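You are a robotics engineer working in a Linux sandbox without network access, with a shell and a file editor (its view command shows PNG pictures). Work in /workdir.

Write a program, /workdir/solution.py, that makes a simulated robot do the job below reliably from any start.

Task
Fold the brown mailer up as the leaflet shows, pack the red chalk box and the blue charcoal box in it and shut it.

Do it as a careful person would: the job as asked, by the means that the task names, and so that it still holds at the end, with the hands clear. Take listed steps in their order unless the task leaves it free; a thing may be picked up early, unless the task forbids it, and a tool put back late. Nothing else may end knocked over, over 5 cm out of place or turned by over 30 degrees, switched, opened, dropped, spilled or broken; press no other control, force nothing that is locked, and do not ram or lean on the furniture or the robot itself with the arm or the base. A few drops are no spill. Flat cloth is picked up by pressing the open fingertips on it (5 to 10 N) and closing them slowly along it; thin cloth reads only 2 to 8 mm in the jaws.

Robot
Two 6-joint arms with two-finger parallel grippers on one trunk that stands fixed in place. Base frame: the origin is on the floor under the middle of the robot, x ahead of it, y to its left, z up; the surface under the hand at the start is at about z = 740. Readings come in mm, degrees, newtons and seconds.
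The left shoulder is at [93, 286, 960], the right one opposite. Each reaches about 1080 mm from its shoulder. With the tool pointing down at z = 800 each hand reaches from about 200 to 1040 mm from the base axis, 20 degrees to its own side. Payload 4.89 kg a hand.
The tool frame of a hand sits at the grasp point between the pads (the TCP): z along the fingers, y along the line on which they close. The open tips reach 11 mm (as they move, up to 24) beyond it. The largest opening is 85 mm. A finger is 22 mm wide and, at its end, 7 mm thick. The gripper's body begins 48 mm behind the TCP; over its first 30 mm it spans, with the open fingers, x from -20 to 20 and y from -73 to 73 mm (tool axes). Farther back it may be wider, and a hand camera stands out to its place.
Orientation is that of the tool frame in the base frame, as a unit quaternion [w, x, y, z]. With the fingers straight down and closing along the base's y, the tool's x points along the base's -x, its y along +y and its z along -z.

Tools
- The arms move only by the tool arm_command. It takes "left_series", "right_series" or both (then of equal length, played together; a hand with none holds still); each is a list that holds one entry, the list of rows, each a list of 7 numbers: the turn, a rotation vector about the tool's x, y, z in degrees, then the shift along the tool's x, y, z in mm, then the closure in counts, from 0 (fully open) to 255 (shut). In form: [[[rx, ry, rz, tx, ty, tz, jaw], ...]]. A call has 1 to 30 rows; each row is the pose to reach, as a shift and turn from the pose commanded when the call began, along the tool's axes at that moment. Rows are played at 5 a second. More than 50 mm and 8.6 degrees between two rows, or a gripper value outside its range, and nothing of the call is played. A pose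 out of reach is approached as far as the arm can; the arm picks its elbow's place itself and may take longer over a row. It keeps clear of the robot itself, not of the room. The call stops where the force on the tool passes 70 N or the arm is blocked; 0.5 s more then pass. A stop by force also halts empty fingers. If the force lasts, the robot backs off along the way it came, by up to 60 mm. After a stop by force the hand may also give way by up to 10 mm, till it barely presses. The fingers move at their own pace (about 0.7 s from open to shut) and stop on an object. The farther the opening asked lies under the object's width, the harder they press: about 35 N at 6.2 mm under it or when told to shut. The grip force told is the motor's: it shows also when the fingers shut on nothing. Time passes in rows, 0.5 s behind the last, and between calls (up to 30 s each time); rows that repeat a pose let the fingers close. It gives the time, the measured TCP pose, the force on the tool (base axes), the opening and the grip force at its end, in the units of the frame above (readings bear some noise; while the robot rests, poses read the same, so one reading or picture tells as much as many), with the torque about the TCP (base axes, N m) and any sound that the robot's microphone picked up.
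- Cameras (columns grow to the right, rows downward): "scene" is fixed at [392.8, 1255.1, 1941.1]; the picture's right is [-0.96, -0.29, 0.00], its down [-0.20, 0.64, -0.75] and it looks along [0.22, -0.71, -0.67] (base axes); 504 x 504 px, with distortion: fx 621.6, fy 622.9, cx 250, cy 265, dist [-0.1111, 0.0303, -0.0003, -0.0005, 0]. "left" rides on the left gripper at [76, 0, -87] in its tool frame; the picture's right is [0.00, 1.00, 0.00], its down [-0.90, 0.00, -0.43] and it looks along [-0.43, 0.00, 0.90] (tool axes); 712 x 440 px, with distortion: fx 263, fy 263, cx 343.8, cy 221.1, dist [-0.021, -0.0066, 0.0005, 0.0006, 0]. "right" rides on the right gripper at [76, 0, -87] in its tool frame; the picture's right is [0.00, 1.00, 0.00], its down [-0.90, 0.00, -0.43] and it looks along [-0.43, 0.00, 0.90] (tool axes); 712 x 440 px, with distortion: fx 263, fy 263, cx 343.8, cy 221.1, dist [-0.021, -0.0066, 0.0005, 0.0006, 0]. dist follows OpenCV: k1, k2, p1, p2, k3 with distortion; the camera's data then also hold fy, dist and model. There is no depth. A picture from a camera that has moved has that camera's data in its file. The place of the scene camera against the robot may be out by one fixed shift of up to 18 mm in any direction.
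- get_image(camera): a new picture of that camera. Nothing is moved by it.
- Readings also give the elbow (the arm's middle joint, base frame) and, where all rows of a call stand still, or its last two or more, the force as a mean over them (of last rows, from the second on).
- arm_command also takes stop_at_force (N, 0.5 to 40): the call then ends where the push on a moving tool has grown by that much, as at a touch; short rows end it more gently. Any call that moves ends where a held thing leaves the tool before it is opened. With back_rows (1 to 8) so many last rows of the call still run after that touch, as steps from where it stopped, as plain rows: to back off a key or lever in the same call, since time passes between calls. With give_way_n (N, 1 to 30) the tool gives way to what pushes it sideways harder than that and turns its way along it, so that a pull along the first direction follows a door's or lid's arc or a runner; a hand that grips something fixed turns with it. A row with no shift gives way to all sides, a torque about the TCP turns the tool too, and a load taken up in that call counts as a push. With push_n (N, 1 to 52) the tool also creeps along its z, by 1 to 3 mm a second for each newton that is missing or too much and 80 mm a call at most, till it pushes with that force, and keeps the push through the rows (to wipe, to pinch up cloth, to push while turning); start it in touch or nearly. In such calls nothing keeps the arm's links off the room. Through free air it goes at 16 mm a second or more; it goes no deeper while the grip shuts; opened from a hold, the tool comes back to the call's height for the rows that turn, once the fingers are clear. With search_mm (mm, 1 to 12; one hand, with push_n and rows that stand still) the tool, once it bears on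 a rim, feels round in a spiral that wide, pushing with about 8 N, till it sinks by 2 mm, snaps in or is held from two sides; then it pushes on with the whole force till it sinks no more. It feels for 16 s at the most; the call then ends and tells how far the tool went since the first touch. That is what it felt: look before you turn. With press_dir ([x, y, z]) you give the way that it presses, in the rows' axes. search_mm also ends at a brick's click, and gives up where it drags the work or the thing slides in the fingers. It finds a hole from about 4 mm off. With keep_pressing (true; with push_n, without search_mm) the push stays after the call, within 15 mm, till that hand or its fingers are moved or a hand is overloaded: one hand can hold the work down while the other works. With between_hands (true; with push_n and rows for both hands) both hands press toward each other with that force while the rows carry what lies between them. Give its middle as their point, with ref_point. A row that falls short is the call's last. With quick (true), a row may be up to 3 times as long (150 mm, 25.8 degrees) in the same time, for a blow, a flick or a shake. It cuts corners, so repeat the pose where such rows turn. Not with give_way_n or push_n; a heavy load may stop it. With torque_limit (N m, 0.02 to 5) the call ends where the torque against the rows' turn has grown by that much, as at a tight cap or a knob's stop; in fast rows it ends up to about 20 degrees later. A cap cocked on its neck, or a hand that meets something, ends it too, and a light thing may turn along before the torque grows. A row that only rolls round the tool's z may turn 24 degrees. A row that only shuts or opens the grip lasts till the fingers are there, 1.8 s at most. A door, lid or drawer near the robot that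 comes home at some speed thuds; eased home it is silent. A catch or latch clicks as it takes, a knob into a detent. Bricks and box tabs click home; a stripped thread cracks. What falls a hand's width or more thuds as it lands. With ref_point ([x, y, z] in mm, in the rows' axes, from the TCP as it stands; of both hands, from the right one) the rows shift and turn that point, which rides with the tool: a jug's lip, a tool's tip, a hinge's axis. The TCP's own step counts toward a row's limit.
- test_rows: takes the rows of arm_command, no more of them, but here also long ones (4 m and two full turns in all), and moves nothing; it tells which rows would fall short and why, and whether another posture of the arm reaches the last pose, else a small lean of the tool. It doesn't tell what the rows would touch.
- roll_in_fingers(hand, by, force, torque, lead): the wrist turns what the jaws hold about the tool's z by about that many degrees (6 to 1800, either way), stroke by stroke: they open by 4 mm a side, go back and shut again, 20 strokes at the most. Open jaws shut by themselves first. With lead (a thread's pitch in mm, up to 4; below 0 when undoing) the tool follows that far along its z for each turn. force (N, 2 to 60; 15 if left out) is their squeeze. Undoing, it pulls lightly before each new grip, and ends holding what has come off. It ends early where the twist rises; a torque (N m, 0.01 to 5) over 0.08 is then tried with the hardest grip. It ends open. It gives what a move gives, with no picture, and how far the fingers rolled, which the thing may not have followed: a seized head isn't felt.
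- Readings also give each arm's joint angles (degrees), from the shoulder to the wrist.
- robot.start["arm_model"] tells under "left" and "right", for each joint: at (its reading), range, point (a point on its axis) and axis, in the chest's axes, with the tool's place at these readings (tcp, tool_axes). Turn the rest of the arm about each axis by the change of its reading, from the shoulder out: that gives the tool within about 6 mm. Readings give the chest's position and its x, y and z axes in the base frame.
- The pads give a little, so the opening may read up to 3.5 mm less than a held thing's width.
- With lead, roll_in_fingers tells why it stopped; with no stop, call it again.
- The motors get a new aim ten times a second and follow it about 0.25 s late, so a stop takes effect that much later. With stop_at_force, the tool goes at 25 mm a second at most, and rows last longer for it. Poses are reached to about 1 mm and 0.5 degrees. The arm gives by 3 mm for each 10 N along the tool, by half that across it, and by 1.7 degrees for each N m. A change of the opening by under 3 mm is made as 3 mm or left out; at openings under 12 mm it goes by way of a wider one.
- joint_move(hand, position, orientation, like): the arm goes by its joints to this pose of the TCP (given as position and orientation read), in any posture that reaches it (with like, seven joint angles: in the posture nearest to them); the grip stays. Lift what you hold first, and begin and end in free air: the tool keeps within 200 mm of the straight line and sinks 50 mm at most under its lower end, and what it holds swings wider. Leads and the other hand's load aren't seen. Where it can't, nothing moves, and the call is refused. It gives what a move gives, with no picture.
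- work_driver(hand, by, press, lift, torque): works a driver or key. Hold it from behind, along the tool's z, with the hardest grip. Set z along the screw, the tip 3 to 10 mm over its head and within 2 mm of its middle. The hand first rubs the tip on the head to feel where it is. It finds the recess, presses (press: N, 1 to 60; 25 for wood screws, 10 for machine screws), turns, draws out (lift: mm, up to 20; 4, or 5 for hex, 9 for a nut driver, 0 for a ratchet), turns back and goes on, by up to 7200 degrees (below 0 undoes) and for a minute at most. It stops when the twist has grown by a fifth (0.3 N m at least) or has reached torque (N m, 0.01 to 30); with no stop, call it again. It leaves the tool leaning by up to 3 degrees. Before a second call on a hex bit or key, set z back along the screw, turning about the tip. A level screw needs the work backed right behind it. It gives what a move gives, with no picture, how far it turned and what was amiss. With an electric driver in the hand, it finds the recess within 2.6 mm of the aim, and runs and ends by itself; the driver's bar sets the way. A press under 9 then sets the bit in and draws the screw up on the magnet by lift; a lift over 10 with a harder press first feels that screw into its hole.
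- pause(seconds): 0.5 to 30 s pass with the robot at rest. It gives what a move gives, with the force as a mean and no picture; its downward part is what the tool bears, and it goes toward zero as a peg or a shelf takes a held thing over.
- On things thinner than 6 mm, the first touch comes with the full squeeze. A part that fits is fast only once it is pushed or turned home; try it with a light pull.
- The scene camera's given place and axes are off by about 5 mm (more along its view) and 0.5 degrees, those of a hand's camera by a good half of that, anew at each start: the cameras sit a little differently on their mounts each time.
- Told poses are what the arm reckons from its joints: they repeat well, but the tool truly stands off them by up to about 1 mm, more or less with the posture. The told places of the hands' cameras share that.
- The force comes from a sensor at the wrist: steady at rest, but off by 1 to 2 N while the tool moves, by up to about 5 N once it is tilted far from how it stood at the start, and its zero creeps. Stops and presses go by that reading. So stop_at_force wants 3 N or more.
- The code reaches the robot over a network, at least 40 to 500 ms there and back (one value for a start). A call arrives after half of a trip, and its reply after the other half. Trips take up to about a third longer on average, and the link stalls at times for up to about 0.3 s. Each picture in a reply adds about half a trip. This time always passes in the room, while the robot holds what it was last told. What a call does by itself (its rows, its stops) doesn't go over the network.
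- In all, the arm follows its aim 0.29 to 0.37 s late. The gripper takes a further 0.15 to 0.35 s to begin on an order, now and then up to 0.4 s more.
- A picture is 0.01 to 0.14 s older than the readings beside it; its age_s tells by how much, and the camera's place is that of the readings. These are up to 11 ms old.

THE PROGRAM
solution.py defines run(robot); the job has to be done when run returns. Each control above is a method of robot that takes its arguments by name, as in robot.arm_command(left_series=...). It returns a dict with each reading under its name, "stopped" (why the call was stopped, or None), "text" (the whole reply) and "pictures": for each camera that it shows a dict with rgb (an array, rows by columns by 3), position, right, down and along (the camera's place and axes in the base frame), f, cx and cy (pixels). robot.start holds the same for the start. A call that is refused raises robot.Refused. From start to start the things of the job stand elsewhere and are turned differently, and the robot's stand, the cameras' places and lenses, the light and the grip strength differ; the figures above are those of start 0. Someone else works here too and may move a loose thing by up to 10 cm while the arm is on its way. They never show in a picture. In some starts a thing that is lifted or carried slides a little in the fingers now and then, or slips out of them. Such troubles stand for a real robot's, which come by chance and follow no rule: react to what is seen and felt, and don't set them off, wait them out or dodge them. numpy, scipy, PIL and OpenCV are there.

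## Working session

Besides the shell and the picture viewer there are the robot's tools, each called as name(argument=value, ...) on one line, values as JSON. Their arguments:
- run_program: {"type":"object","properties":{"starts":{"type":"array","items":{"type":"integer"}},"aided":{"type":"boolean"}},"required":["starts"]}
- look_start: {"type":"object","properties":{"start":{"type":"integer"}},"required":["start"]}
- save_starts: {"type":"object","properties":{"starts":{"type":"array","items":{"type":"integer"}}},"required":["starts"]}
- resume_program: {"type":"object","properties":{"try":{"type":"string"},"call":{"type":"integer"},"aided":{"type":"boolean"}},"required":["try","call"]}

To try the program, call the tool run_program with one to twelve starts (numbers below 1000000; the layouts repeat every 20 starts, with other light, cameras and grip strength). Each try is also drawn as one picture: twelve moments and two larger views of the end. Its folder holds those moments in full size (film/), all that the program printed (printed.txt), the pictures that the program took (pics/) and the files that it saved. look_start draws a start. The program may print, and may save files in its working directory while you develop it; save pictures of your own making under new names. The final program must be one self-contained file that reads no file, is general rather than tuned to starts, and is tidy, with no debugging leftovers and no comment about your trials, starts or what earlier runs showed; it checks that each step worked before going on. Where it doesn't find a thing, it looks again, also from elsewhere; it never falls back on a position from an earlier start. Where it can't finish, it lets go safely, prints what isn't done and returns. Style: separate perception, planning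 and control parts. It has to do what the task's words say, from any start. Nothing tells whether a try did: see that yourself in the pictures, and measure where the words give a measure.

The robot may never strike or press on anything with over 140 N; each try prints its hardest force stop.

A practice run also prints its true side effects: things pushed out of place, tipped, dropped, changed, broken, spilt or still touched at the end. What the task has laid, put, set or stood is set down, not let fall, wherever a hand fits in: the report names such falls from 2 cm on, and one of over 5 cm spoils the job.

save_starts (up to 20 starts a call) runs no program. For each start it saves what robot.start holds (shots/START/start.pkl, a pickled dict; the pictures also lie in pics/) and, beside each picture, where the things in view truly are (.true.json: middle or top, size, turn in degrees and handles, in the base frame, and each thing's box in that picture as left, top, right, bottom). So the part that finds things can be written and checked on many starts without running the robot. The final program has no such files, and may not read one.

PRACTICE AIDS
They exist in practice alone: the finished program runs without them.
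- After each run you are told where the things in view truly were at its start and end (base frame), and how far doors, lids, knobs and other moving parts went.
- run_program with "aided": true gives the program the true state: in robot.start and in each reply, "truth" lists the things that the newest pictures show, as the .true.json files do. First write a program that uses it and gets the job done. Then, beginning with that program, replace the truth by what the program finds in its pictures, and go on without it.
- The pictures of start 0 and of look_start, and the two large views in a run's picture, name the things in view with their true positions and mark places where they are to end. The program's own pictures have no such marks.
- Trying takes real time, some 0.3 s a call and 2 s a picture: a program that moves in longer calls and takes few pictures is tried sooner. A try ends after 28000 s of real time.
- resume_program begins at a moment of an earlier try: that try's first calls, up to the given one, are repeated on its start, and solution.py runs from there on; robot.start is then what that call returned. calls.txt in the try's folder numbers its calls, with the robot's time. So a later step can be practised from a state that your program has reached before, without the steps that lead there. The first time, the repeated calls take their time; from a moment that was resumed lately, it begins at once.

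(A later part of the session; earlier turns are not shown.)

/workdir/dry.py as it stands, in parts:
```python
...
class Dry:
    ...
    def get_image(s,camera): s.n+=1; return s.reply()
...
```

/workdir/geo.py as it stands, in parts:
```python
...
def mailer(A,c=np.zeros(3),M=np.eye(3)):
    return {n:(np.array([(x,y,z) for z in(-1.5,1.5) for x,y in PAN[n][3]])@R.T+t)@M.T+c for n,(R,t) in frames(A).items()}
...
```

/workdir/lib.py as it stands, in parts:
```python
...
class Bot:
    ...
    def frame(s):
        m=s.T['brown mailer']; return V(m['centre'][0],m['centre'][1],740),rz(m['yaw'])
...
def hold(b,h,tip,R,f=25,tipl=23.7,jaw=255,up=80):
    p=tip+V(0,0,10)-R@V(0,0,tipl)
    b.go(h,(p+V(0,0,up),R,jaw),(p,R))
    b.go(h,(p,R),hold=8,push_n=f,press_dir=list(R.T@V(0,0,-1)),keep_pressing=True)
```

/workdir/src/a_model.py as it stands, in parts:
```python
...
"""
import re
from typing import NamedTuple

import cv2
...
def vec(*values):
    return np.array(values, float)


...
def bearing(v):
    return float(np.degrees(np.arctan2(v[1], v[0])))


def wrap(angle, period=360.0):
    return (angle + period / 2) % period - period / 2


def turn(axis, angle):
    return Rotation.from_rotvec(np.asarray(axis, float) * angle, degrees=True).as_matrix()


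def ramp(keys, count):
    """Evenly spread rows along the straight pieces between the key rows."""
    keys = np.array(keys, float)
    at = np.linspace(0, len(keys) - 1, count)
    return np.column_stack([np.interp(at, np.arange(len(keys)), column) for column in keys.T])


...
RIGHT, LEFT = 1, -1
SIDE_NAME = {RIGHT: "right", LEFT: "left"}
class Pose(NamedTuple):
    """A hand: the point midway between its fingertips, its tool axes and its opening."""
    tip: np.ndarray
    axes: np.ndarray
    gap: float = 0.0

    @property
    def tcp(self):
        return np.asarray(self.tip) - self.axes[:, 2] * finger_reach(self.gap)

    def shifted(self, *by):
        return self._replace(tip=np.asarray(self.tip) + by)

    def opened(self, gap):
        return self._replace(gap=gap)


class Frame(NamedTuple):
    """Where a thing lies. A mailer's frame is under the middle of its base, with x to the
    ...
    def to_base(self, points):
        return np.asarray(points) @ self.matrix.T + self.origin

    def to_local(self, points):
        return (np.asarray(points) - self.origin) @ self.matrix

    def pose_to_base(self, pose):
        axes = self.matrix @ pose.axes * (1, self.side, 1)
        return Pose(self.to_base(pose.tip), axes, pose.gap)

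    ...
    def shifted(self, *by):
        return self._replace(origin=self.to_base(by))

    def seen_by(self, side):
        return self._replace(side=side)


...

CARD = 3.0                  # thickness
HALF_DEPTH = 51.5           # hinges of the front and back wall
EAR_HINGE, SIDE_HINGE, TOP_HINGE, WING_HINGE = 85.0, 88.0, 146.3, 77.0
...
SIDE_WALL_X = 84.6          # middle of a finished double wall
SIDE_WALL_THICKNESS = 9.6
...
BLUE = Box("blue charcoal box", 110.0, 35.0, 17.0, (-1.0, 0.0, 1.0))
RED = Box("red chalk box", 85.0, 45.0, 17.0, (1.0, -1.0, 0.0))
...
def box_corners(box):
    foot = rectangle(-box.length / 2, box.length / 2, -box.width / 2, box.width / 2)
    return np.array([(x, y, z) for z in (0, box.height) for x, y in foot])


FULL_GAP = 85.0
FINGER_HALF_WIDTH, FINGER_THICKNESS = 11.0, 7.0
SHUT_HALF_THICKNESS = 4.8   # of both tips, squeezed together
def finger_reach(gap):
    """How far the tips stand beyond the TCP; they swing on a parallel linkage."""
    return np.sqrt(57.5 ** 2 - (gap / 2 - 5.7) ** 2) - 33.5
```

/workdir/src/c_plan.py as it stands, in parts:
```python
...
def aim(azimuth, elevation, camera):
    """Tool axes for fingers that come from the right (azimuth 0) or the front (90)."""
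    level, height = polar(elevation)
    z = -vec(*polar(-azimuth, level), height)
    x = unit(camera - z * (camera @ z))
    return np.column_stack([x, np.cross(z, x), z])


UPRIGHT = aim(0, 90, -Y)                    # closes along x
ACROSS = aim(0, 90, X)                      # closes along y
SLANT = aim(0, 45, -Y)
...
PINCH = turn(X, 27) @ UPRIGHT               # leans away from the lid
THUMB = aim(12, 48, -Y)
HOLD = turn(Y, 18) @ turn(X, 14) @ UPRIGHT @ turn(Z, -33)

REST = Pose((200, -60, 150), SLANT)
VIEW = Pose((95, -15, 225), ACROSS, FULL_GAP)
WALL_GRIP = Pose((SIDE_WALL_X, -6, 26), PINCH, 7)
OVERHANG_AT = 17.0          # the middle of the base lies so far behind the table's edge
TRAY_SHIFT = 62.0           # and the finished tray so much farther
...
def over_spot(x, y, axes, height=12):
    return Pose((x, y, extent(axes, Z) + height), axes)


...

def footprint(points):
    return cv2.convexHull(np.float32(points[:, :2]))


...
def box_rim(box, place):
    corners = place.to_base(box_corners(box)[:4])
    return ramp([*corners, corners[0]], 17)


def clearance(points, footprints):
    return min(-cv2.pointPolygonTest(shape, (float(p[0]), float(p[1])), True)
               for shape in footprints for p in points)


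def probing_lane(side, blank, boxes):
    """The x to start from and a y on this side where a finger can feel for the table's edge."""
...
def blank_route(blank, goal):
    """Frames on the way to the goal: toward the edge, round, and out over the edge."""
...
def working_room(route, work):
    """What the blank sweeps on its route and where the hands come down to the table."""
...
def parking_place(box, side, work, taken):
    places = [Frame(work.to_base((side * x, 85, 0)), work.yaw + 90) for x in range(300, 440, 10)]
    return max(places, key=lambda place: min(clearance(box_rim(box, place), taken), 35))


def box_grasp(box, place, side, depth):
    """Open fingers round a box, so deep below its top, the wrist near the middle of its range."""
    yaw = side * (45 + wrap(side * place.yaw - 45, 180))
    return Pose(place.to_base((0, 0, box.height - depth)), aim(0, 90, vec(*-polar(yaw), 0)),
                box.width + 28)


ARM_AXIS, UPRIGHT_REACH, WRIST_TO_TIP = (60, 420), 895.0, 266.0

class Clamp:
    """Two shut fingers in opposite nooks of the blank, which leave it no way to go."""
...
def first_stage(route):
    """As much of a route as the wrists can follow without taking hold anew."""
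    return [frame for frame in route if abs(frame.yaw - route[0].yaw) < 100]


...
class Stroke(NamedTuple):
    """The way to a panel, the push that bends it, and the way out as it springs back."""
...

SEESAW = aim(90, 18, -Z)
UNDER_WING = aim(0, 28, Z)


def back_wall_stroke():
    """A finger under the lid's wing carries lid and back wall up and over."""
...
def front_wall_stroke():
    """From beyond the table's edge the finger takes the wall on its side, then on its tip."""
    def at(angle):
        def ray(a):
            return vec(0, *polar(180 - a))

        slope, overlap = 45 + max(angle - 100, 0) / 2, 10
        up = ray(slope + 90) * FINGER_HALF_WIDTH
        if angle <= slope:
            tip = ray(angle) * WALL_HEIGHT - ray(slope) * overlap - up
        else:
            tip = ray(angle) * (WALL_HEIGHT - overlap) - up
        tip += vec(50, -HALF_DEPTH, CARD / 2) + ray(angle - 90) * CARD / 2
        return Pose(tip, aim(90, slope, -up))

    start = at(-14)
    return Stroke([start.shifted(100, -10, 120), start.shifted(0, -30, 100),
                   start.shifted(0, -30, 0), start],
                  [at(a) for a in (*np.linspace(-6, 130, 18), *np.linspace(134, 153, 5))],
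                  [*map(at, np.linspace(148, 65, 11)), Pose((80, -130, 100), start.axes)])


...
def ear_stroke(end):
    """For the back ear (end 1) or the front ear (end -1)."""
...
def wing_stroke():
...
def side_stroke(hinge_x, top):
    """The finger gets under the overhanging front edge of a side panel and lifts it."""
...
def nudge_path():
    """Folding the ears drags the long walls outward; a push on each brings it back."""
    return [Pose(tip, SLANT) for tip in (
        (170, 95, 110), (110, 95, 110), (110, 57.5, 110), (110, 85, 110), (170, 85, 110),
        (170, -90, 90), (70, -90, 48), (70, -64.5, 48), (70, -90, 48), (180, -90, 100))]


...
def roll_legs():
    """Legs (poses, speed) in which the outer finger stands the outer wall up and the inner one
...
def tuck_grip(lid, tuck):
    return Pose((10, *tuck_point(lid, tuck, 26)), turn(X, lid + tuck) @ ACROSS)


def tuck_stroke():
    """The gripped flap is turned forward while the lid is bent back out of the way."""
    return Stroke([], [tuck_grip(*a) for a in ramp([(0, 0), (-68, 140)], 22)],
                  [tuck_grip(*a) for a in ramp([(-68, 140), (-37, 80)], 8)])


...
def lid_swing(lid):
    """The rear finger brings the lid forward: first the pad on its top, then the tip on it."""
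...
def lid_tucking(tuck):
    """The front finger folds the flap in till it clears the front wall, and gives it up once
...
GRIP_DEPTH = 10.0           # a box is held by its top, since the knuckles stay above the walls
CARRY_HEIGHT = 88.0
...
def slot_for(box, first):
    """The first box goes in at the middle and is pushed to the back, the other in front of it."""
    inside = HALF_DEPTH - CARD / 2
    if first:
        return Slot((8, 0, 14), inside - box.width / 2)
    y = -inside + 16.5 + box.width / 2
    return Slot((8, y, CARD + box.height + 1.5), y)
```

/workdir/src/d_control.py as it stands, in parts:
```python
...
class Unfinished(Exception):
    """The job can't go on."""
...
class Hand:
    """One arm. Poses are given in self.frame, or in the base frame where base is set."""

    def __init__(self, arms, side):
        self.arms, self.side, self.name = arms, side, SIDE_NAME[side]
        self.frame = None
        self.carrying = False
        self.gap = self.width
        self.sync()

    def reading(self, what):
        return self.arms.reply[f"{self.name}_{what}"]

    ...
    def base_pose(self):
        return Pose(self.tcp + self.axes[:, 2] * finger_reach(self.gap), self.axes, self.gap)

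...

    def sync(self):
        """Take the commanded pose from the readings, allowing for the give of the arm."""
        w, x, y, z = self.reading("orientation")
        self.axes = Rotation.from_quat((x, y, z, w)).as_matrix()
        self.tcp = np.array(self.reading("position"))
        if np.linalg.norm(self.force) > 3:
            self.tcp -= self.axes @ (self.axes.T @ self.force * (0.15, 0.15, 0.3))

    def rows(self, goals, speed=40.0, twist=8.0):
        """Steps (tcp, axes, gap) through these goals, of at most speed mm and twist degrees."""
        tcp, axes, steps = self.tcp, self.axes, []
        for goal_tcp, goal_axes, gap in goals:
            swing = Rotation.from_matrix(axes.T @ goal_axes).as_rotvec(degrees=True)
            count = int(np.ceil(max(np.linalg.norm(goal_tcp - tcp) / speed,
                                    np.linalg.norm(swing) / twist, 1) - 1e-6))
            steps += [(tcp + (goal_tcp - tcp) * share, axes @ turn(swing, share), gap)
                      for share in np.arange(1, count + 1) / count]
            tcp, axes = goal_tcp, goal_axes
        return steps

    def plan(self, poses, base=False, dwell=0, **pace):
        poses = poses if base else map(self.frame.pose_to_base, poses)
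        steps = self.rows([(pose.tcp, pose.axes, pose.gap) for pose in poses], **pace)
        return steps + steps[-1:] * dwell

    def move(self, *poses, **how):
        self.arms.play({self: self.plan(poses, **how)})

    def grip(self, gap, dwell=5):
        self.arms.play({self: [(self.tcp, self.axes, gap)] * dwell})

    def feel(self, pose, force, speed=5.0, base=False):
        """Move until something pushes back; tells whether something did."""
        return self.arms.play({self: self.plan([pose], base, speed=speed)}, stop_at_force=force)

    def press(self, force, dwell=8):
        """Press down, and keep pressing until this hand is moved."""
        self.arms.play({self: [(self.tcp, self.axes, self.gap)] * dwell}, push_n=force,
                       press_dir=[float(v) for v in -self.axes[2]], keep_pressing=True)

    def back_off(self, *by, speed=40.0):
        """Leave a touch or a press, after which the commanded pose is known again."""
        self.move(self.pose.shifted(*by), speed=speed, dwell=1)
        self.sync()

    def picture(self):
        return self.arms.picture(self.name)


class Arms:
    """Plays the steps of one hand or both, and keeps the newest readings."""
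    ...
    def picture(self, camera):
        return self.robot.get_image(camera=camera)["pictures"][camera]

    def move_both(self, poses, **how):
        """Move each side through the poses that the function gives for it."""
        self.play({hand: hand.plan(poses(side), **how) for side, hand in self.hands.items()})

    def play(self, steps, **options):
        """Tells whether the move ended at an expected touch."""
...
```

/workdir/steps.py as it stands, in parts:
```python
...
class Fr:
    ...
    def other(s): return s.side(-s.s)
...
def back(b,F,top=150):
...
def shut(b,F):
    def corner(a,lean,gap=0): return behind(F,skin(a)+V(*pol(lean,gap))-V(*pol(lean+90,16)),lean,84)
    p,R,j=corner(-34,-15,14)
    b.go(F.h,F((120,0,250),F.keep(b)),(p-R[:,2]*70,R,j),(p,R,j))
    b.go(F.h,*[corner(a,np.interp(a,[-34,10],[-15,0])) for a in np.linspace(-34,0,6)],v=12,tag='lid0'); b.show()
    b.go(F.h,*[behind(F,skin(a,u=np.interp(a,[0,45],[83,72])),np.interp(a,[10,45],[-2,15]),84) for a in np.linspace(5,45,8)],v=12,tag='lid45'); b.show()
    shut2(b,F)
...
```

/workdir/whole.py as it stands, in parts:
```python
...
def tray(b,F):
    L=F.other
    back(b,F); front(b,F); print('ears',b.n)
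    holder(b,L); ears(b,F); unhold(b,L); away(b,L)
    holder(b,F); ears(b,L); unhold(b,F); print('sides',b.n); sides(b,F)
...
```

View /workdir/tmp/m.png

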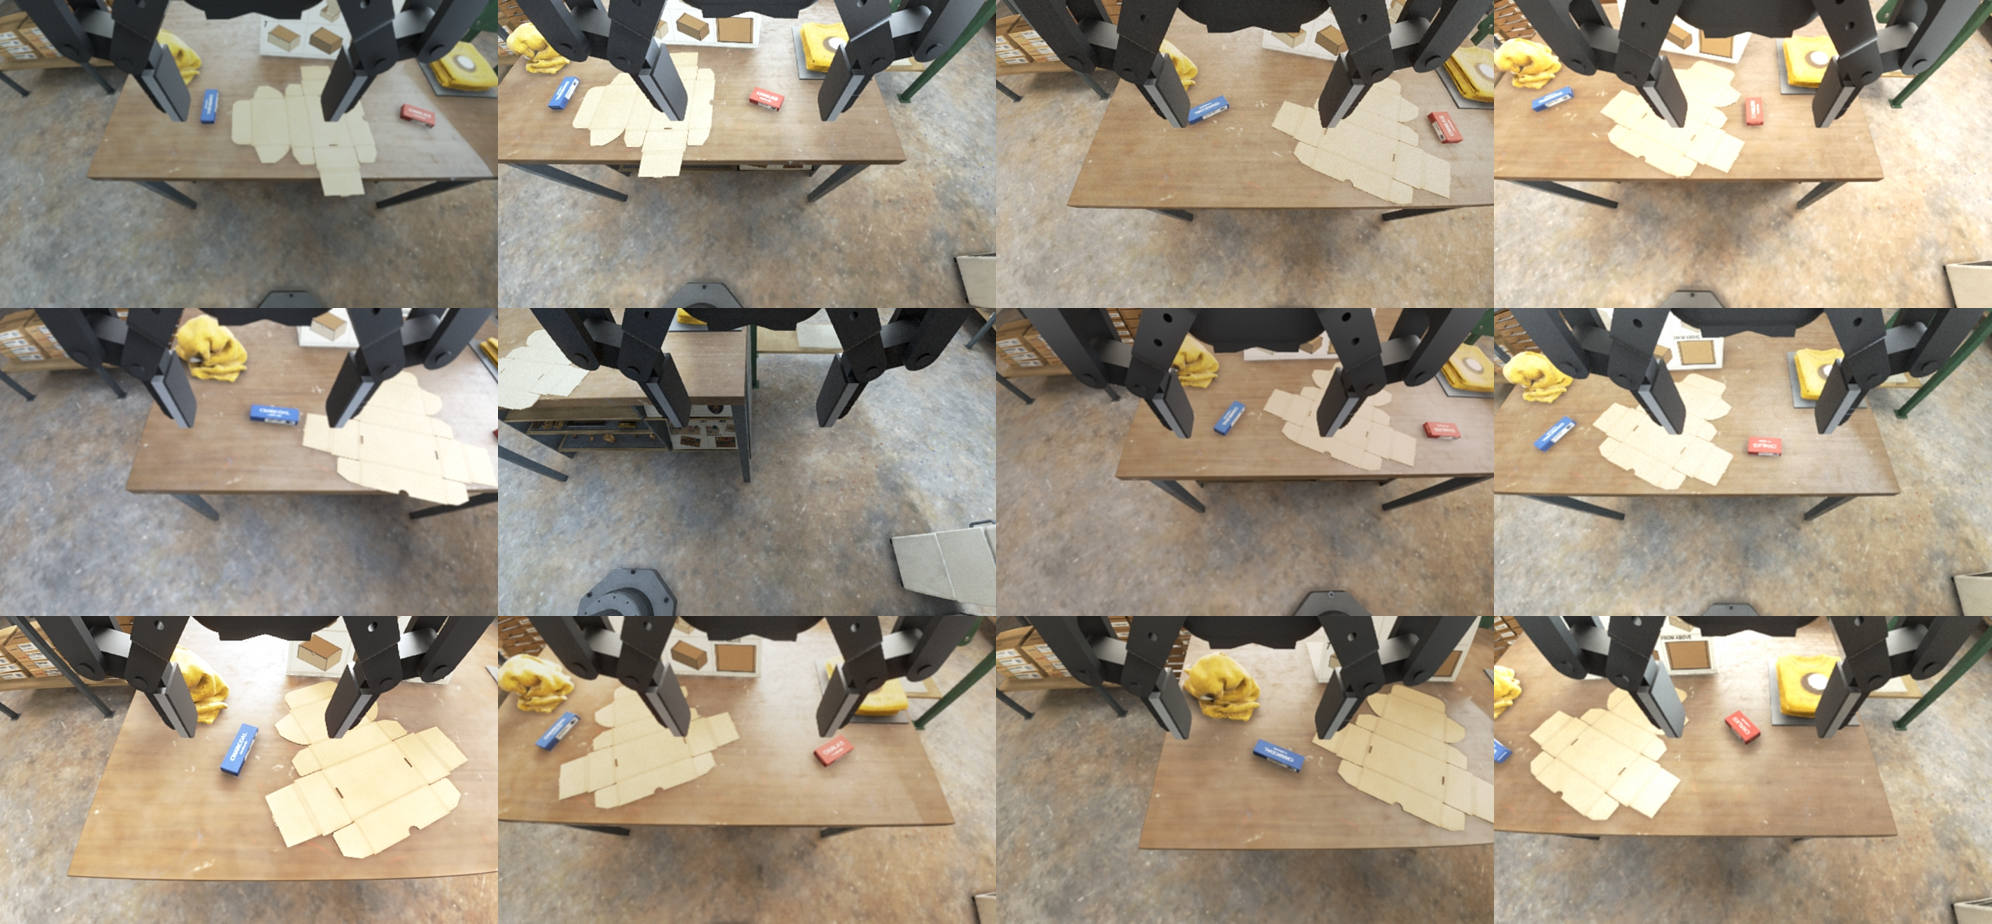

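```bash
cd /workdir && python - <<'E'
import re
p='src/c_plan.py'; s=open(p).read()
s=s.replace('''REST = Pose((200, -60, 150), SLANT)
VIEW = Pose((95, -15, 225), ACROSS, FULL_GAP)
WALL_GRIP = Pose((SIDE_WALL_X, -6, 26), PINCH, 7)
''','''DOWN = aim(0, 90, -X)                       # in the base frame

REST = Pose((200, -60, 150), SLANT)
VIEW = Pose((95, -15, 225), ACROSS, FULL_GAP)
WALL_GRIP = Pose((SIDE_WALL_X, -6, 26), PINCH, 7)
ABOVE_WALL = Pose((SIDE_WALL_X, -50, 120), PINCH, 32)
''')
s=s.replace('''def footprint(points):''','''def vantage_points(side):
    """Poses from which a hand's camera sees its half of the table past the fingers."""
    return [Pose((x, -side * y, TABLE_HEIGHT + z), aim(180, 80, -X), FULL_GAP)
            for x, y, z in ((650, 190, 390), (700, 360, 300), (760, 150, 330), (560, 260, 300))]


def footprint(points):''')
s=s.replace('''ARM_AXIS, UPRIGHT_REACH''','''def carry_path(start, goal):
    """Low over the table, and turning only once the box is away from its neighbours."""
    lifted = start.shifted(0, 0, 18)
    middle = lifted._replace(tip=(lifted.tip + (*goal.tip[:2], lifted.tip[2])) / 2)
    return [lifted, middle, goal._replace(tip=vec(*goal.tip[:2], lifted.tip[2])), goal]


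ARM_AXIS, UPRIGHT_REACH''')
s=s.replace('''SEESAW = aim(90, 18, -Z)
UNDER_WING = aim(0, 28, Z)
''','''class Hold(NamedTuple):
    """The way to a spot where the work is pressed down, the first step off it, and the way out."""
    approach: list
    force: float
    step_off: tuple
    leave: list


SEESAW = aim(90, 18, -Z)
UNDER_WING = aim(0, 28, Z)
LEANING = aim(0, 78, -Y)
ON_PANEL = turn(X, 12) @ ACROSS
LEVEL = aim(0, 20, -Y)

BEFORE_SEESAW = {
    LEFT: [Pose((60, -120, 200), SEESAW), over_spot(30, -92, SEESAW, 20)],
    RIGHT: [Pose(tip, UNDER_WING) for tip in ((220, 100, 150), (145, 170, 60), (145, 170, 13))]}
SEESAW_DOWN = over_spot(30, -92, SEESAW, -19)
BELOW_WING = Pose((98, 170, 13), UNDER_WING)

HOLD_FROM_FRONT = Hold([over_spot(30, -92, SEESAW, 30), over_spot(10, 5, SEESAW, 30),
                        over_spot(10, 5, SEESAW)], 38, (0, 0, 40), [Pose((45, -60, 120), SEESAW)])
HOLD_FROM_ABOVE = Hold([Pose(tip, LEANING) for tip in ((45, -30, 100), (45, 5, 40), (45, 14, 14))],
                       35, (0, 0, 30), [])
HOLD_BASE = Hold([Pose((45, -25, 110), HOLD), Pose((26, 8, 30), HOLD), over_spot(26, 10, HOLD)],
                 30, (5, -5, 40), [Pose((45, -30, 110), HOLD)])
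HOLD_FAR_PANEL = Hold([Pose(tip, ON_PANEL) for tip in ((20, -40, 130), (-114, -30, 110),
                                                       (-114, 8, 16))],
                      25, (0, -8, 40), [Pose((-114, -30, 110), ON_PANEL),
                                        Pose((20, -40, 130), ON_PANEL)])
HOLD_FAR_WALL = Hold([Pose(tip, THUMB) for tip in ((90, -30, 140), (30, -10, 130), (-30, 26, 95),
                                                   (-84, 26, 80), (-84, 26, 72))],
                     20, (8, 0, 25), [Pose((30, -10, 130), THUMB)])
HOLD_NEAR_WALL = Hold([Pose(tip, LEVEL) for tip in ((125, 0, 100), (84.4, 10, 78), (84.4, 10, 72))],
                      22, (10, 0, 20), [REST])
''')
s=s.replace('''[*map(at, np.linspace(148, 65, 11)), Pose((80, -130, 100), start.axes)])''',
'''[*map(at, np.linspace(148, 65, 11)), Pose((80, -130, 100), start.axes),
                   Pose((200, -100, 130), start.axes), Pose((200, -100, 110), SLANT)])''')
s=s.replace('''    return Stroke([], [tuck_grip(*a) for a in ramp([(0, 0), (-68, 140)], 22)],
                  [tuck_grip(*a) for a in ramp([(-68, 140), (-37, 80)], 8)])
''','''    start, end = tuck_grip(-1, 0).opened(50), tuck_grip(-37, 80).opened(30)
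    return Stroke([Pose((180, 0, 240), SLANT), start.shifted(0, 0, 55), start],
                  [tuck_grip(*a) for a in ramp([(0, 0), (-68, 140)], 22)]
                  , [tuck_grip(*a) for a in ramp([(-68, 140), (-37, 80)], 8)]
                  + [end] * 5 + [end.shifted(*-70 * end.axes[:, 2]), Pose((150, -30, 240), ACROSS)])
'''.replace("\n                  , [",",\n                  ["))
open(p,'w').write(s)

p='src/a_model.py'; s=open(p).read()
s=s.replace('''CARD = 3.0                  # thickness''','''TABLE_HEIGHT = 740.0        # roughly; it is measured by touch
CARD = 3.0                  # thickness''')
s=s.replace("import re\n","import re\nfrom contextlib import contextmanager\n")
open(p,'w').write(s)

p='src/d_control.py'; s=open(p).read()
s=s.replace("        self.frame = None\n","        self.frame = Frame(vec(0, 0, 0), 0.0)\n")
s=s.replace('''    def rows(self, goals, speed=40.0, twist=8.0):
        """Steps (tcp, axes, gap) through these goals, of at most speed mm and twist degrees."""
        tcp, axes, steps = self.tcp, self.axes, []
''','''    def rows(self, goals, speed=40.0):
        """Steps (tcp, axes, gap) through these goals, of at most speed mm each."""
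        tcp, axes, steps = self.tcp, self.axes, []
        twist = np.clip(0.6 * speed, 1.5, 8)
''')
s=s.replace('''    def picture(self):
        return self.arms.picture(self.name)
''','''    @contextmanager
    def holding(self, hold):
        self.move(*hold.approach[:-1], speed=30)
        self.move(hold.approach[-1], speed=20, dwell=1)
        free = self.force
        self.press(hold.force)
        if (self.force - free)[2] < hold.force / 2:
            raise Unfinished(f"the {self.name} hand found nothing to hold down")
        yield
        self.back_off(*hold.step_off)
        self.move(*hold.leave)

    def stroke(self, stroke, free=None):
        """Bend a panel and wait for its crease to set; tells how hard the panel pushed back."""
        if stroke.approach:
            self.move(*stroke.approach, dwell=3)
        free = self.force if free is None else free
        self.move(*stroke.bend, speed=stroke.speed)
        self.grip(self.gap, dwell=self.SETTING_ROWS)
        spring = np.linalg.norm(self.force - free)
        self.move(*stroke.leave)
        return spring

    def picture(self):
        return self.arms.picture(self.name)
''')
s=s.replace('''or in the base frame where base is set."""
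''','''or in the base frame where base is set."""
    SETTING_ROWS = 16
''')
s=s.replace("def press(self, force, dwell=8):","def press(self, force, dwell=10):")
s=s.replace('''        return self.robot.get_image(camera=camera)["pictures"][camera]''','''        return Picture(self.robot.get_image(camera=camera)["pictures"][camera])''')
open(p,'w').write(s)
E
cat > src/b_see.py <<'E'
# =============================================================================
# Perception
# =============================================================================

class Picture:
    def __init__(self, data):
        self.data = data
E
cat > src/e_job.py <<'E'
# =============================================================================
# The job
# =============================================================================

TRIES = 3
LEAST_SPRING = 0.6          # a bent panel pushes back at least so hard


def attempt(what, action):
    """Repeat an action until it tells that it has worked."""
    if not any(action() for _ in range(TRIES)):
        raise Unfinished(f"could not {what}")


class Job:
    def __init__(self, robot):
        self.arms = Arms(robot)
        self.hands = self.arms.hands
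        self.right, self.left = self.hands[RIGHT], self.hands[LEFT]
        self.table = TABLE_HEIGHT
        self.blank, self.boxes, self.work = None, {}, None
        self.tray_holder = None

    def steps(self):
        return [("find the things", self.survey),
                ("find the table's edge", self.feel_table),
                ("bring the blank to the edge", self.place_blank),
                ("fold the back wall up", self.fold_back_wall),
                ("fold the front wall up", self.fold_front_wall),
                ("fold the ears in", self.fold_ears),
                ("fold the side walls up", self.raise_sides),
                ("roll the inner walls down", self.roll_sides),
                ("fold the lid's wings", self.fold_wings),
                ("fold the tuck flap", self.fold_tuck_flap),
                ("pack the blue charcoal box", lambda: self.pack(BLUE, first=True)),
                ("pack the red chalk box", lambda: self.pack(RED, first=False)),
                ("shut the lid", self.shut_lid)]

    def work_at(self, frame):
        self.work = frame
        for side, hand in self.hands.items():
            hand.frame = frame.seen_by(side)

    # --- Finding things ---

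    def survey(self):
        blank, boxes = None, {}
        for index in range(len(vantage_points(RIGHT))):
            self.arms.move_both(lambda side: [vantage_points(side)[index]], base=True, dwell=2)
            pictures = [hand.picture() for hand in self.hands.values()]
            blank = blank or locate_blank(pictures, self.table)
            for box in (BLUE, RED):
                boxes[box] = boxes.get(box) or locate_box(pictures, box, self.table)
            if blank and all(boxes.values()):
                self.blank, self.boxes = blank, boxes
                return
        raise Unfinished("the flat mailer or a box is nowhere to be seen")

    def search_box(self, hand, box):
        for pose in vantage_points(hand.side):
            hand.move(pose, base=True, dwell=2)
            if place := locate_box([hand.picture()], box, self.table):
                return place
        raise Unfinished(f"the {box.name} is nowhere to be seen")

    def feel_table(self):
        right, left = (self.feel_edge(hand) for hand in (self.right, self.left))
        self.table = (right[2] + left[2]) / 2
        edge = Frame(right + (left - right) * right[1] / (right[1] - left[1]),
                     bearing(right - left))
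        self.work_at(edge.shifted(0, OVERHANG_AT, 0))

    def feel_edge(self, hand):
        """A point of the table's front edge, by a touch on its front and one on its top."""
        x, y = probing_lane(hand.side, self.blank, self.boxes)

        def at(x, z):
            return Pose((x, y, self.table + z), DOWN)

        hand.move(at(x, 160), base=True)
        for x in x - np.arange(TRIES + 1) * 50:
            hand.move(at(x, 40), at(x, 18), base=True, dwell=1)
            if not hand.feel(at(x, -14), 5, base=True):
                break
            hand.back_off(0, 0, 30)
        if not hand.feel(at(x + 260, -14), 4, base=True):
            raise Unfinished("no edge is felt")
        x = hand.base_pose.tip[0] + FINGER_HALF_WIDTH
        hand.move(at(x - 25, -14), at(x - 25, 12), at(x + 15, 12), base=True, dwell=2)
        if not hand.feel(at(x + 15, -14), 4, speed=1.5, base=True):
            raise Unfinished("no table top is felt")
        point = hand.touch_point
        hand.move(at(x + 15, 160), base=True)
        return vec(x, y, point[2])

    # --- Placing the blank ---

    def place_blank(self):
        for _ in range(2 * TRIES):
            route = blank_route(self.blank, self.work)
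            if self.clear_room(route):
                continue
            slid = self.slide_blank(first_stage(route))
            self.survey()
            if slid and same_place(self.blank, self.work, 12, 3):
                return
        raise Unfinished("the blank does not stay at the edge")

    def clear_room(self, route):
        """Put aside what is in the way; tells whether anything was."""
        room = working_room(route, self.work)
        in_the_way = [box for box, place in self.boxes.items()
                      if clearance(box_rim(box, place), room) < 15]
        for box in in_the_way:
            hand = self.hand_for(box)
            goal = parking_place(box, hand.side, self.work, room)
            try:
                start = self.pick(hand, box)
                end = box_grasp(box, goal, hand.side, GRIP_DEPTH).opened(hand.gap)
                hand.move(*carry_path(start, end)[:-1], base=True, speed=25, dwell=1)
                self.set_down(hand, box)
            except Slipped:
                self.lose_box(hand)
        if in_the_way:
            self.survey()
        return bool(in_the_way)

    def slide_blank(self, route):
        clamp, start, end = Clamp(route), route[0], route[-1]

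        def at(*stations):
            return lambda side: [clamp.pose(side, *station) for station in stations]

        self.arms.move_both(at((start, 12, 130)), base=True, dwell=2)
        if not blank_still_at([hand.picture() for hand in self.hands.values()], start):
            return False
        self.arms.move_both(at((start, 12, 16)), base=True, dwell=1)
        if self.arms.play({hand: hand.plan(at((start, 12, 0.4))(side), base=True, speed=4, dwell=2)
                           for side, hand in self.hands.items()}, stop_at_force=8):
            self.arms.move_both(at((start, 12, 130)), base=True)
            return False
        self.arms.move_both(at((start, 0.2, 0.4)), base=True, speed=4, dwell=1)
        self.arms.move_both(at(*((frame, 0.2, 0.4) for frame in route)), base=True, dwell=3)
        self.arms.move_both(at((end, 6, 0.4)), base=True, speed=4)
        self.arms.move_both(at((end, 6, 130)), base=True)
        return True

    # --- Folding the tray ---

    def fold(self, hand, panel, stroke):
        attempt(f"bend the {panel}", lambda: hand.stroke(stroke) > LEAST_SPRING)

    def fold_back_wall(self):
        """Pressing the overhanging front wall down tips the lid up, and a finger gets under it."""
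        def bent():
            self.arms.move_both(BEFORE_SEESAW.get, dwell=3)
            free = self.right.force
            self.left.move(SEESAW_DOWN, speed=6, dwell=1)
            self.right.move(BELOW_WING, speed=15)
            self.left.move(HOLD_FROM_FRONT.approach[0], speed=15)
            with self.left.holding(HOLD_FROM_FRONT):
                return self.right.stroke(back_wall_stroke(), free) > LEAST_SPRING

        self.arms.move_both(lambda side: [Pose((200, -50, 200), UPRIGHT)])
        attempt("bend the back wall", bent)

    def fold_front_wall(self):
        with self.left.holding(HOLD_FROM_ABOVE):
            self.fold(self.right, "front wall", front_wall_stroke())

    def fold_ears(self):
        for hand, holder in ((self.right, self.left), (self.left, self.right)):
            with holder.holding(HOLD_BASE):
                for end in (-1, 1):
                    self.fold(hand, f"{hand.name} ears", ear_stroke(end))
            if holder is self.left:
                holder.move(REST)

    def raise_sides(self):
        """The crease along the top of each is bent first, while its outer wall can be held flat."""
        for hand, holder in ((self.left, self.right), (self.right, self.left)):
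            with holder.holding(HOLD_FAR_PANEL):
                self.fold(hand, f"{hand.name} inner wall", side_stroke(TOP_HINGE, 95))
            with holder.holding(HOLD_BASE):
                if hand is self.right:
                    hand.move(*nudge_path(), speed=25)
                self.fold(hand, f"{hand.name} outer wall", side_stroke(SIDE_HINGE, 90))
            if holder is self.right:
                holder.move(REST)

    def roll_sides(self):
        with self.left.holding(HOLD_BASE):
            self.roll(self.right)
        self.latch(self.right, self.left)
        self.left.move(Pose((180, -10, 140), PINCH))
        self.roll(self.left)
        self.let_go_of_wall(self.right)
        self.latch(self.left, self.right)
        self.right.move(REST)
        self.left.move(WALL_GRIP.shifted(0, TRAY_SHIFT, 0), speed=15, dwell=2)
        self.work_at(self.work.shifted(0, TRAY_SHIFT, 0))
        self.tray_holder = self.left

    def roll(self, hand):
        for poses, speed in roll_legs():
            hand.move(*poses, speed=speed)
        self.pinch_wall(hand)

    def pinch_wall(self, hand):
        hand.move(WALL_GRIP, dwell=6)
        if abs(hand.width - SIDE_WALL_THICKNESS) > 2.5:
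            raise Unfinished(f"the {hand.name} double wall is not between the fingers")

    def latch(self, hand, thumb):
        """A push on the wall's top sends the tab into its slot once the pinch lets the wall sink."""
        clicks = self.clicks_before_roll if 0 else self.arms.clicks
        with thumb.holding(HOLD_FAR_WALL):
            hand.move(WALL_GRIP.opened(14), dwell=10)
            self.pinch_wall(hand)

    def let_go_of_wall(self, hand):
        hand.move(WALL_GRIP.opened(ABOVE_WALL.gap), dwell=3)
        hand.move(ABOVE_WALL)

    def hold_tray(self, hand):
        """Pass the tray to this hand; the other lets go only then."""
        if self.tray_holder is not hand:
            hand.move(REST, ABOVE_WALL)
            hand.move(WALL_GRIP.opened(ABOVE_WALL.gap), speed=25)
            self.pinch_wall(hand)
            if self.tray_holder:
                self.let_go_of_wall(self.tray_holder)
                self.tray_holder.move(REST)
            self.tray_holder = hand

    # --- Preparing the lid ---

    def fold_wings(self):
        for side in (RIGHT, LEFT):
            self.hold_tray(self.hands[-side])
            self.fold(self.hands[side], f"{SIDE_NAME[side]} lid wing", wing_stroke())

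    def fold_tuck_flap(self):
        stroke, hand = tuck_stroke(), self.left

        def gripped():
            hand.move(*stroke.approach)
            hand.move(stroke.approach[-1].opened(0), dwell=7)
            if abs(hand.width - CARD) < 2:
                return True
            hand.move(*stroke.approach[::-1])

        attempt("grip the tuck flap", gripped)
        hand.stroke(stroke._replace(approach=[]))

    # --- Boxes ---

    def hand_for(self, box):
        return self.left if self.boxes[box].origin[1] > self.work.origin[1] else self.right

    def pick(self, hand, box):
        """Take the box by its top; gives the pose (base frame) in which it was taken."""
        for _ in range(2 * TRIES):
            grasp = box_grasp(box, self.boxes[box], hand.side, GRIP_DEPTH)
            hand.move(grasp.shifted(0, 0, 190), grasp.shifted(0, 0, 110), base=True, dwell=2)
            place = locate_box([hand.picture()], box, self.table)
            if not (place and same_place(place, self.boxes[box], 25, 25, period=180)):
                self.boxes[box] = place or self.search_box(hand, box)
                continue
            self.boxes[box] = place
            grasp = box_grasp(box, place, hand.side, GRIP_DEPTH)
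            hand.move(grasp.shifted(0, 0, 35), base=True, speed=25, dwell=2)
            if not hand.feel(grasp, 6, base=True):
                closed = grasp.opened(box.width - 3.5)
                hand.move(closed, base=True, dwell=7)
                if abs(hand.width - box.width + 1) < 2 and hand.reading("gripper_force") > 5:
                    hand.carrying = True
                    return closed
                hand.move(grasp, base=True, dwell=4)
            hand.move(grasp.shifted(0, 0, 60), base=True)
        raise Unfinished(f"the {box.name} can't be gripped")

    def set_down(self, hand, box):
        pose = hand.base_pose
        hand.feel(pose._replace(tip=vec(*pose.tip[:2], self.table + box.height - GRIP_DEPTH)), 4,
                  speed=3, base=True)
        hand.carrying = False
        hand.grip(box.width + 16)
        hand.move(hand.base_pose.shifted(0, 0, 120), base=True)

    def lose_box(self, hand):
        hand.carrying = False
        hand.move(hand.base_pose.shifted(0, 0, 80), base=True)

    def pack(self, box, first):
        slot = slot_for(box, first)

        def packed():
            hand = self.hand_for(box)
            self.hold_tray(self.hands[-hand.side])
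            try:
                self.insert(hand, box, slot)
            except Slipped:
                self.lose_box(hand)
            hand.move(*arranging_path(box, first), speed=12)
            hand.move(VIEW, dwell=2)
            place = locate_box([hand.picture()], box, self.table + CARD)
            return place and lies_in_tray(box, place, self.work)

        attempt(f"pack the {box.name}", packed)

    def insert(self, hand, box, slot):
        start = self.pick(hand, box)
        inside = Pose(slot.tip, ACROSS, hand.gap)
        above = inside._replace(tip=(*slot.tip[:2], CARRY_HEIGHT))
        beside = hand.frame.pose_to_base(above.shifted(195, -10, 0))
        hand.move(*carry_path(start, beside), base=True, speed=25)
        hand.move(above, speed=20, dwell=2)
        hand.feel(inside, 6)
        hand.carrying = False
        hand.grip(box.width + 4)
        hand.move(above.opened(hand.gap), speed=15)

    # --- Shutting ---

    def shut_lid(self):
        holder = self.tray_holder
        hand = self.hands[-holder.side]
        self.let_go_of_wall(holder)
        holder.move(REST)
        with holder.holding(HOLD_NEAR_WALL):
            approach, swing = lid_swing(-34)
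            hand.move(*approach)
            hand.move(*swing, speed=12)
            hand.move(*lid_tucking(79), speed=5, dwell=2)
            hand.press(12, dwell=20)
            hand.back_off(0, 0, 15, speed=3)
            hand.move(hand.pose.shifted(0, 0, 80))
        hand.move(VIEW, dwell=2)
        if not lid_is_shut(hand.picture(), self.work):
            raise Unfinished("the lid does not stay shut")

    def stand_clear(self):
        pass


def run(robot):
    job = Job(robot)
    steps = job.steps()
    for index, (_, step) in enumerate(steps):
        try:
            step()
        except (Unfinished, robot.Refused) as trouble:
            print(f"Stopped: {trouble}. Not done: {', '.join(name for name, _ in steps[index:])}.")
            job.stand_clear()
            return
    print("The mailer is folded, packed and shut.")
E
python - <<'E'
p='/workdir/src/c_plan.py'; s=open(p).read()
s+='''

def arranging_path(box, first):
    """Shut fingers push the first box against the back wall, and sweep the second off the first."""
    if first:
        end = slot_for(box, first).y - box.width / 2 - SHUT_HALF_THICKNESS - 1
        tips, axes = [(8, -26, CARRY_HEIGHT), (8, -26, 17), (8, end, 17), (8, end - 8, 17)], ACROSS
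    else:
        tips, axes = [(8, 28, CARRY_HEIGHT), (8, 28, 22), (8, 12, 22), (8, 16, 22)], ACROSS
    return [Pose(tip, axes) for tip in (*tips, (*tips[-1][:2], CARRY_HEIGHT))]


def lies_in_tray(box, place, tray):
    """Whether a box is inside, clear of where the lid's wings and the tuck flap go."""
    x, y, _ = tray.to_local(place.to_base(box_corners(box))).T
    return np.abs(x).max() < 72 and y.min() > -46 and y.max() < 58
'''
s=s.replace('''def footprint(points):''','''def same_place(one, other, distance, angle, period=360):
    return (np.linalg.norm((one.origin - other.origin)[:2]) < distance
            and abs(wrap(one.yaw - other.yaw, period)) < angle)


def footprint(points):''')
open(p,'w').write(s)
p='/workdir/src/d_control.py'; s=open(p).read()
s=s.replace('''    def sync(self):''','''    @property
    def touch_point(self):
        """Where the fingertips truly are, which under load is not where they were sent."""
        return self.reading("position") + self.axes[:, 2] * finger_reach(self.gap)

    def sync(self):''')
open(p,'w').write(s)
E
cat > build.py <<'E'
import glob
open('/workdir/mailer.py','w').write('\n\n'.join(open(f).read().rstrip('\n')+'\n' for f in sorted(glob.glob('/workdir/src/*.py'))))
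E
cat runs/028_start9/printed.txt | tail -60; cat runs/028_start9/*.py 2>/dev/null | head -40; ls runs/028_start9; df -h /workdir | tail -1
```

```text
  #1  @=(670, 17, -89, 0) b.wal=90 f.wal=90 l.fro_ear=89 l.inn_wal=89 l.lid_win=91 l.out_wal=90 l.wal_top=90 lid=-35 r.inn_wal=96 r.lid_win=88 r.out_wal=90 r.wal_top=84 t.fla=79
{'name': 'blue charcoal box', 'centre': [843.0, 353.0, 748.0], 'size': [110.0, 35.0, 17.0], 'yaw': 155.0, 'tilt': 0, 'foot_top_z': [740.0, 757.0], 't': 1}
34.4 8.8
  #4   Fl[1.1 0.3 0.1] w34.4
  #7 low l.lid_win=90 Fl[0.7 0.1 0.7] w34.4
[-7.   0.1 15. ] 91.0
  #8 drop  Fl[0.8 0.2 0.8] w38.8
[-7.   0.1 12. ] 91.0
  #10   Fl[0.5 0.3 0.3] w38.8
  #11 front lid=-34 Fl[1.  0.2 5.5] w0.0
  #12 shove 
[-7.5 29.1 11. ] 91.0
  #15 grab l.inn_wal=90 Fl[-0.3  0.   0.7] w9.6
44.8 20.1
  #20  @=(671, 17, -89, 0) r.wal_top=83 Fr[ 0.5  0.2 -0.7] w44.8
  #23 low @=(670, 17, -89, 0) Fr[-1.4  0.2  9.7] w44.8
[  7.8 -10.1  28. ] 91.0
  #24 drop  Fr[0.7 0.2 0.7] w49.2
[  7.8 -11.1  20. ] 91.0
  #26  l.fro_ear=90 Fr[ 0.6  0.7 -0.4] w49.2
  #31 press l.wal_top=89 Fl[-5.1 -0.1 23.2] w0.0
  #33 lid0 b.wal=91 lid=-3 Fr[1.3 0.1 0.3] w84.0
  #34 lid45 lid=41 Fr[2.8 1.3 1.8] w84.4
  #35 tuck lid=49 t.fla=113 Fr[-0.1  1.7  1.9] w36.9
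  #37 enter @=(671, 17, -89, 0) lid=64 t.fla=111 Fr[1.6 1.5 0.7] w36.9
  #38 release @=(670, 17, -89, 0) lid=76 r.lid_win=89 t.fla=101 Fr[1.6 0.6 2. ] w42.8
  #39 down f.wal=89 lid=86 t.fla=93 Fr[2.5 0.5 3. ] w50.4
  #40 home l.fro_ear=89 lid=91 t.fla=88 Fr[ 1.5 -2.1 12.3] w49.2
  #41 free @=(671, 17, -89, 0) Fr[ 0.7  0.2 -0.3] w48.0
  #42 free l.fro_ear=90 Fr[-0.2  0.3 -0.6] w48.0
  #44 free l.fro_ear=89
import sys; sys.path.insert(0,'/workdir')
from t import run
calls.txt
film
film.png
pics
printed.txt
solution.py
/dev/vda        252G  1.6G   80G   2% /
```

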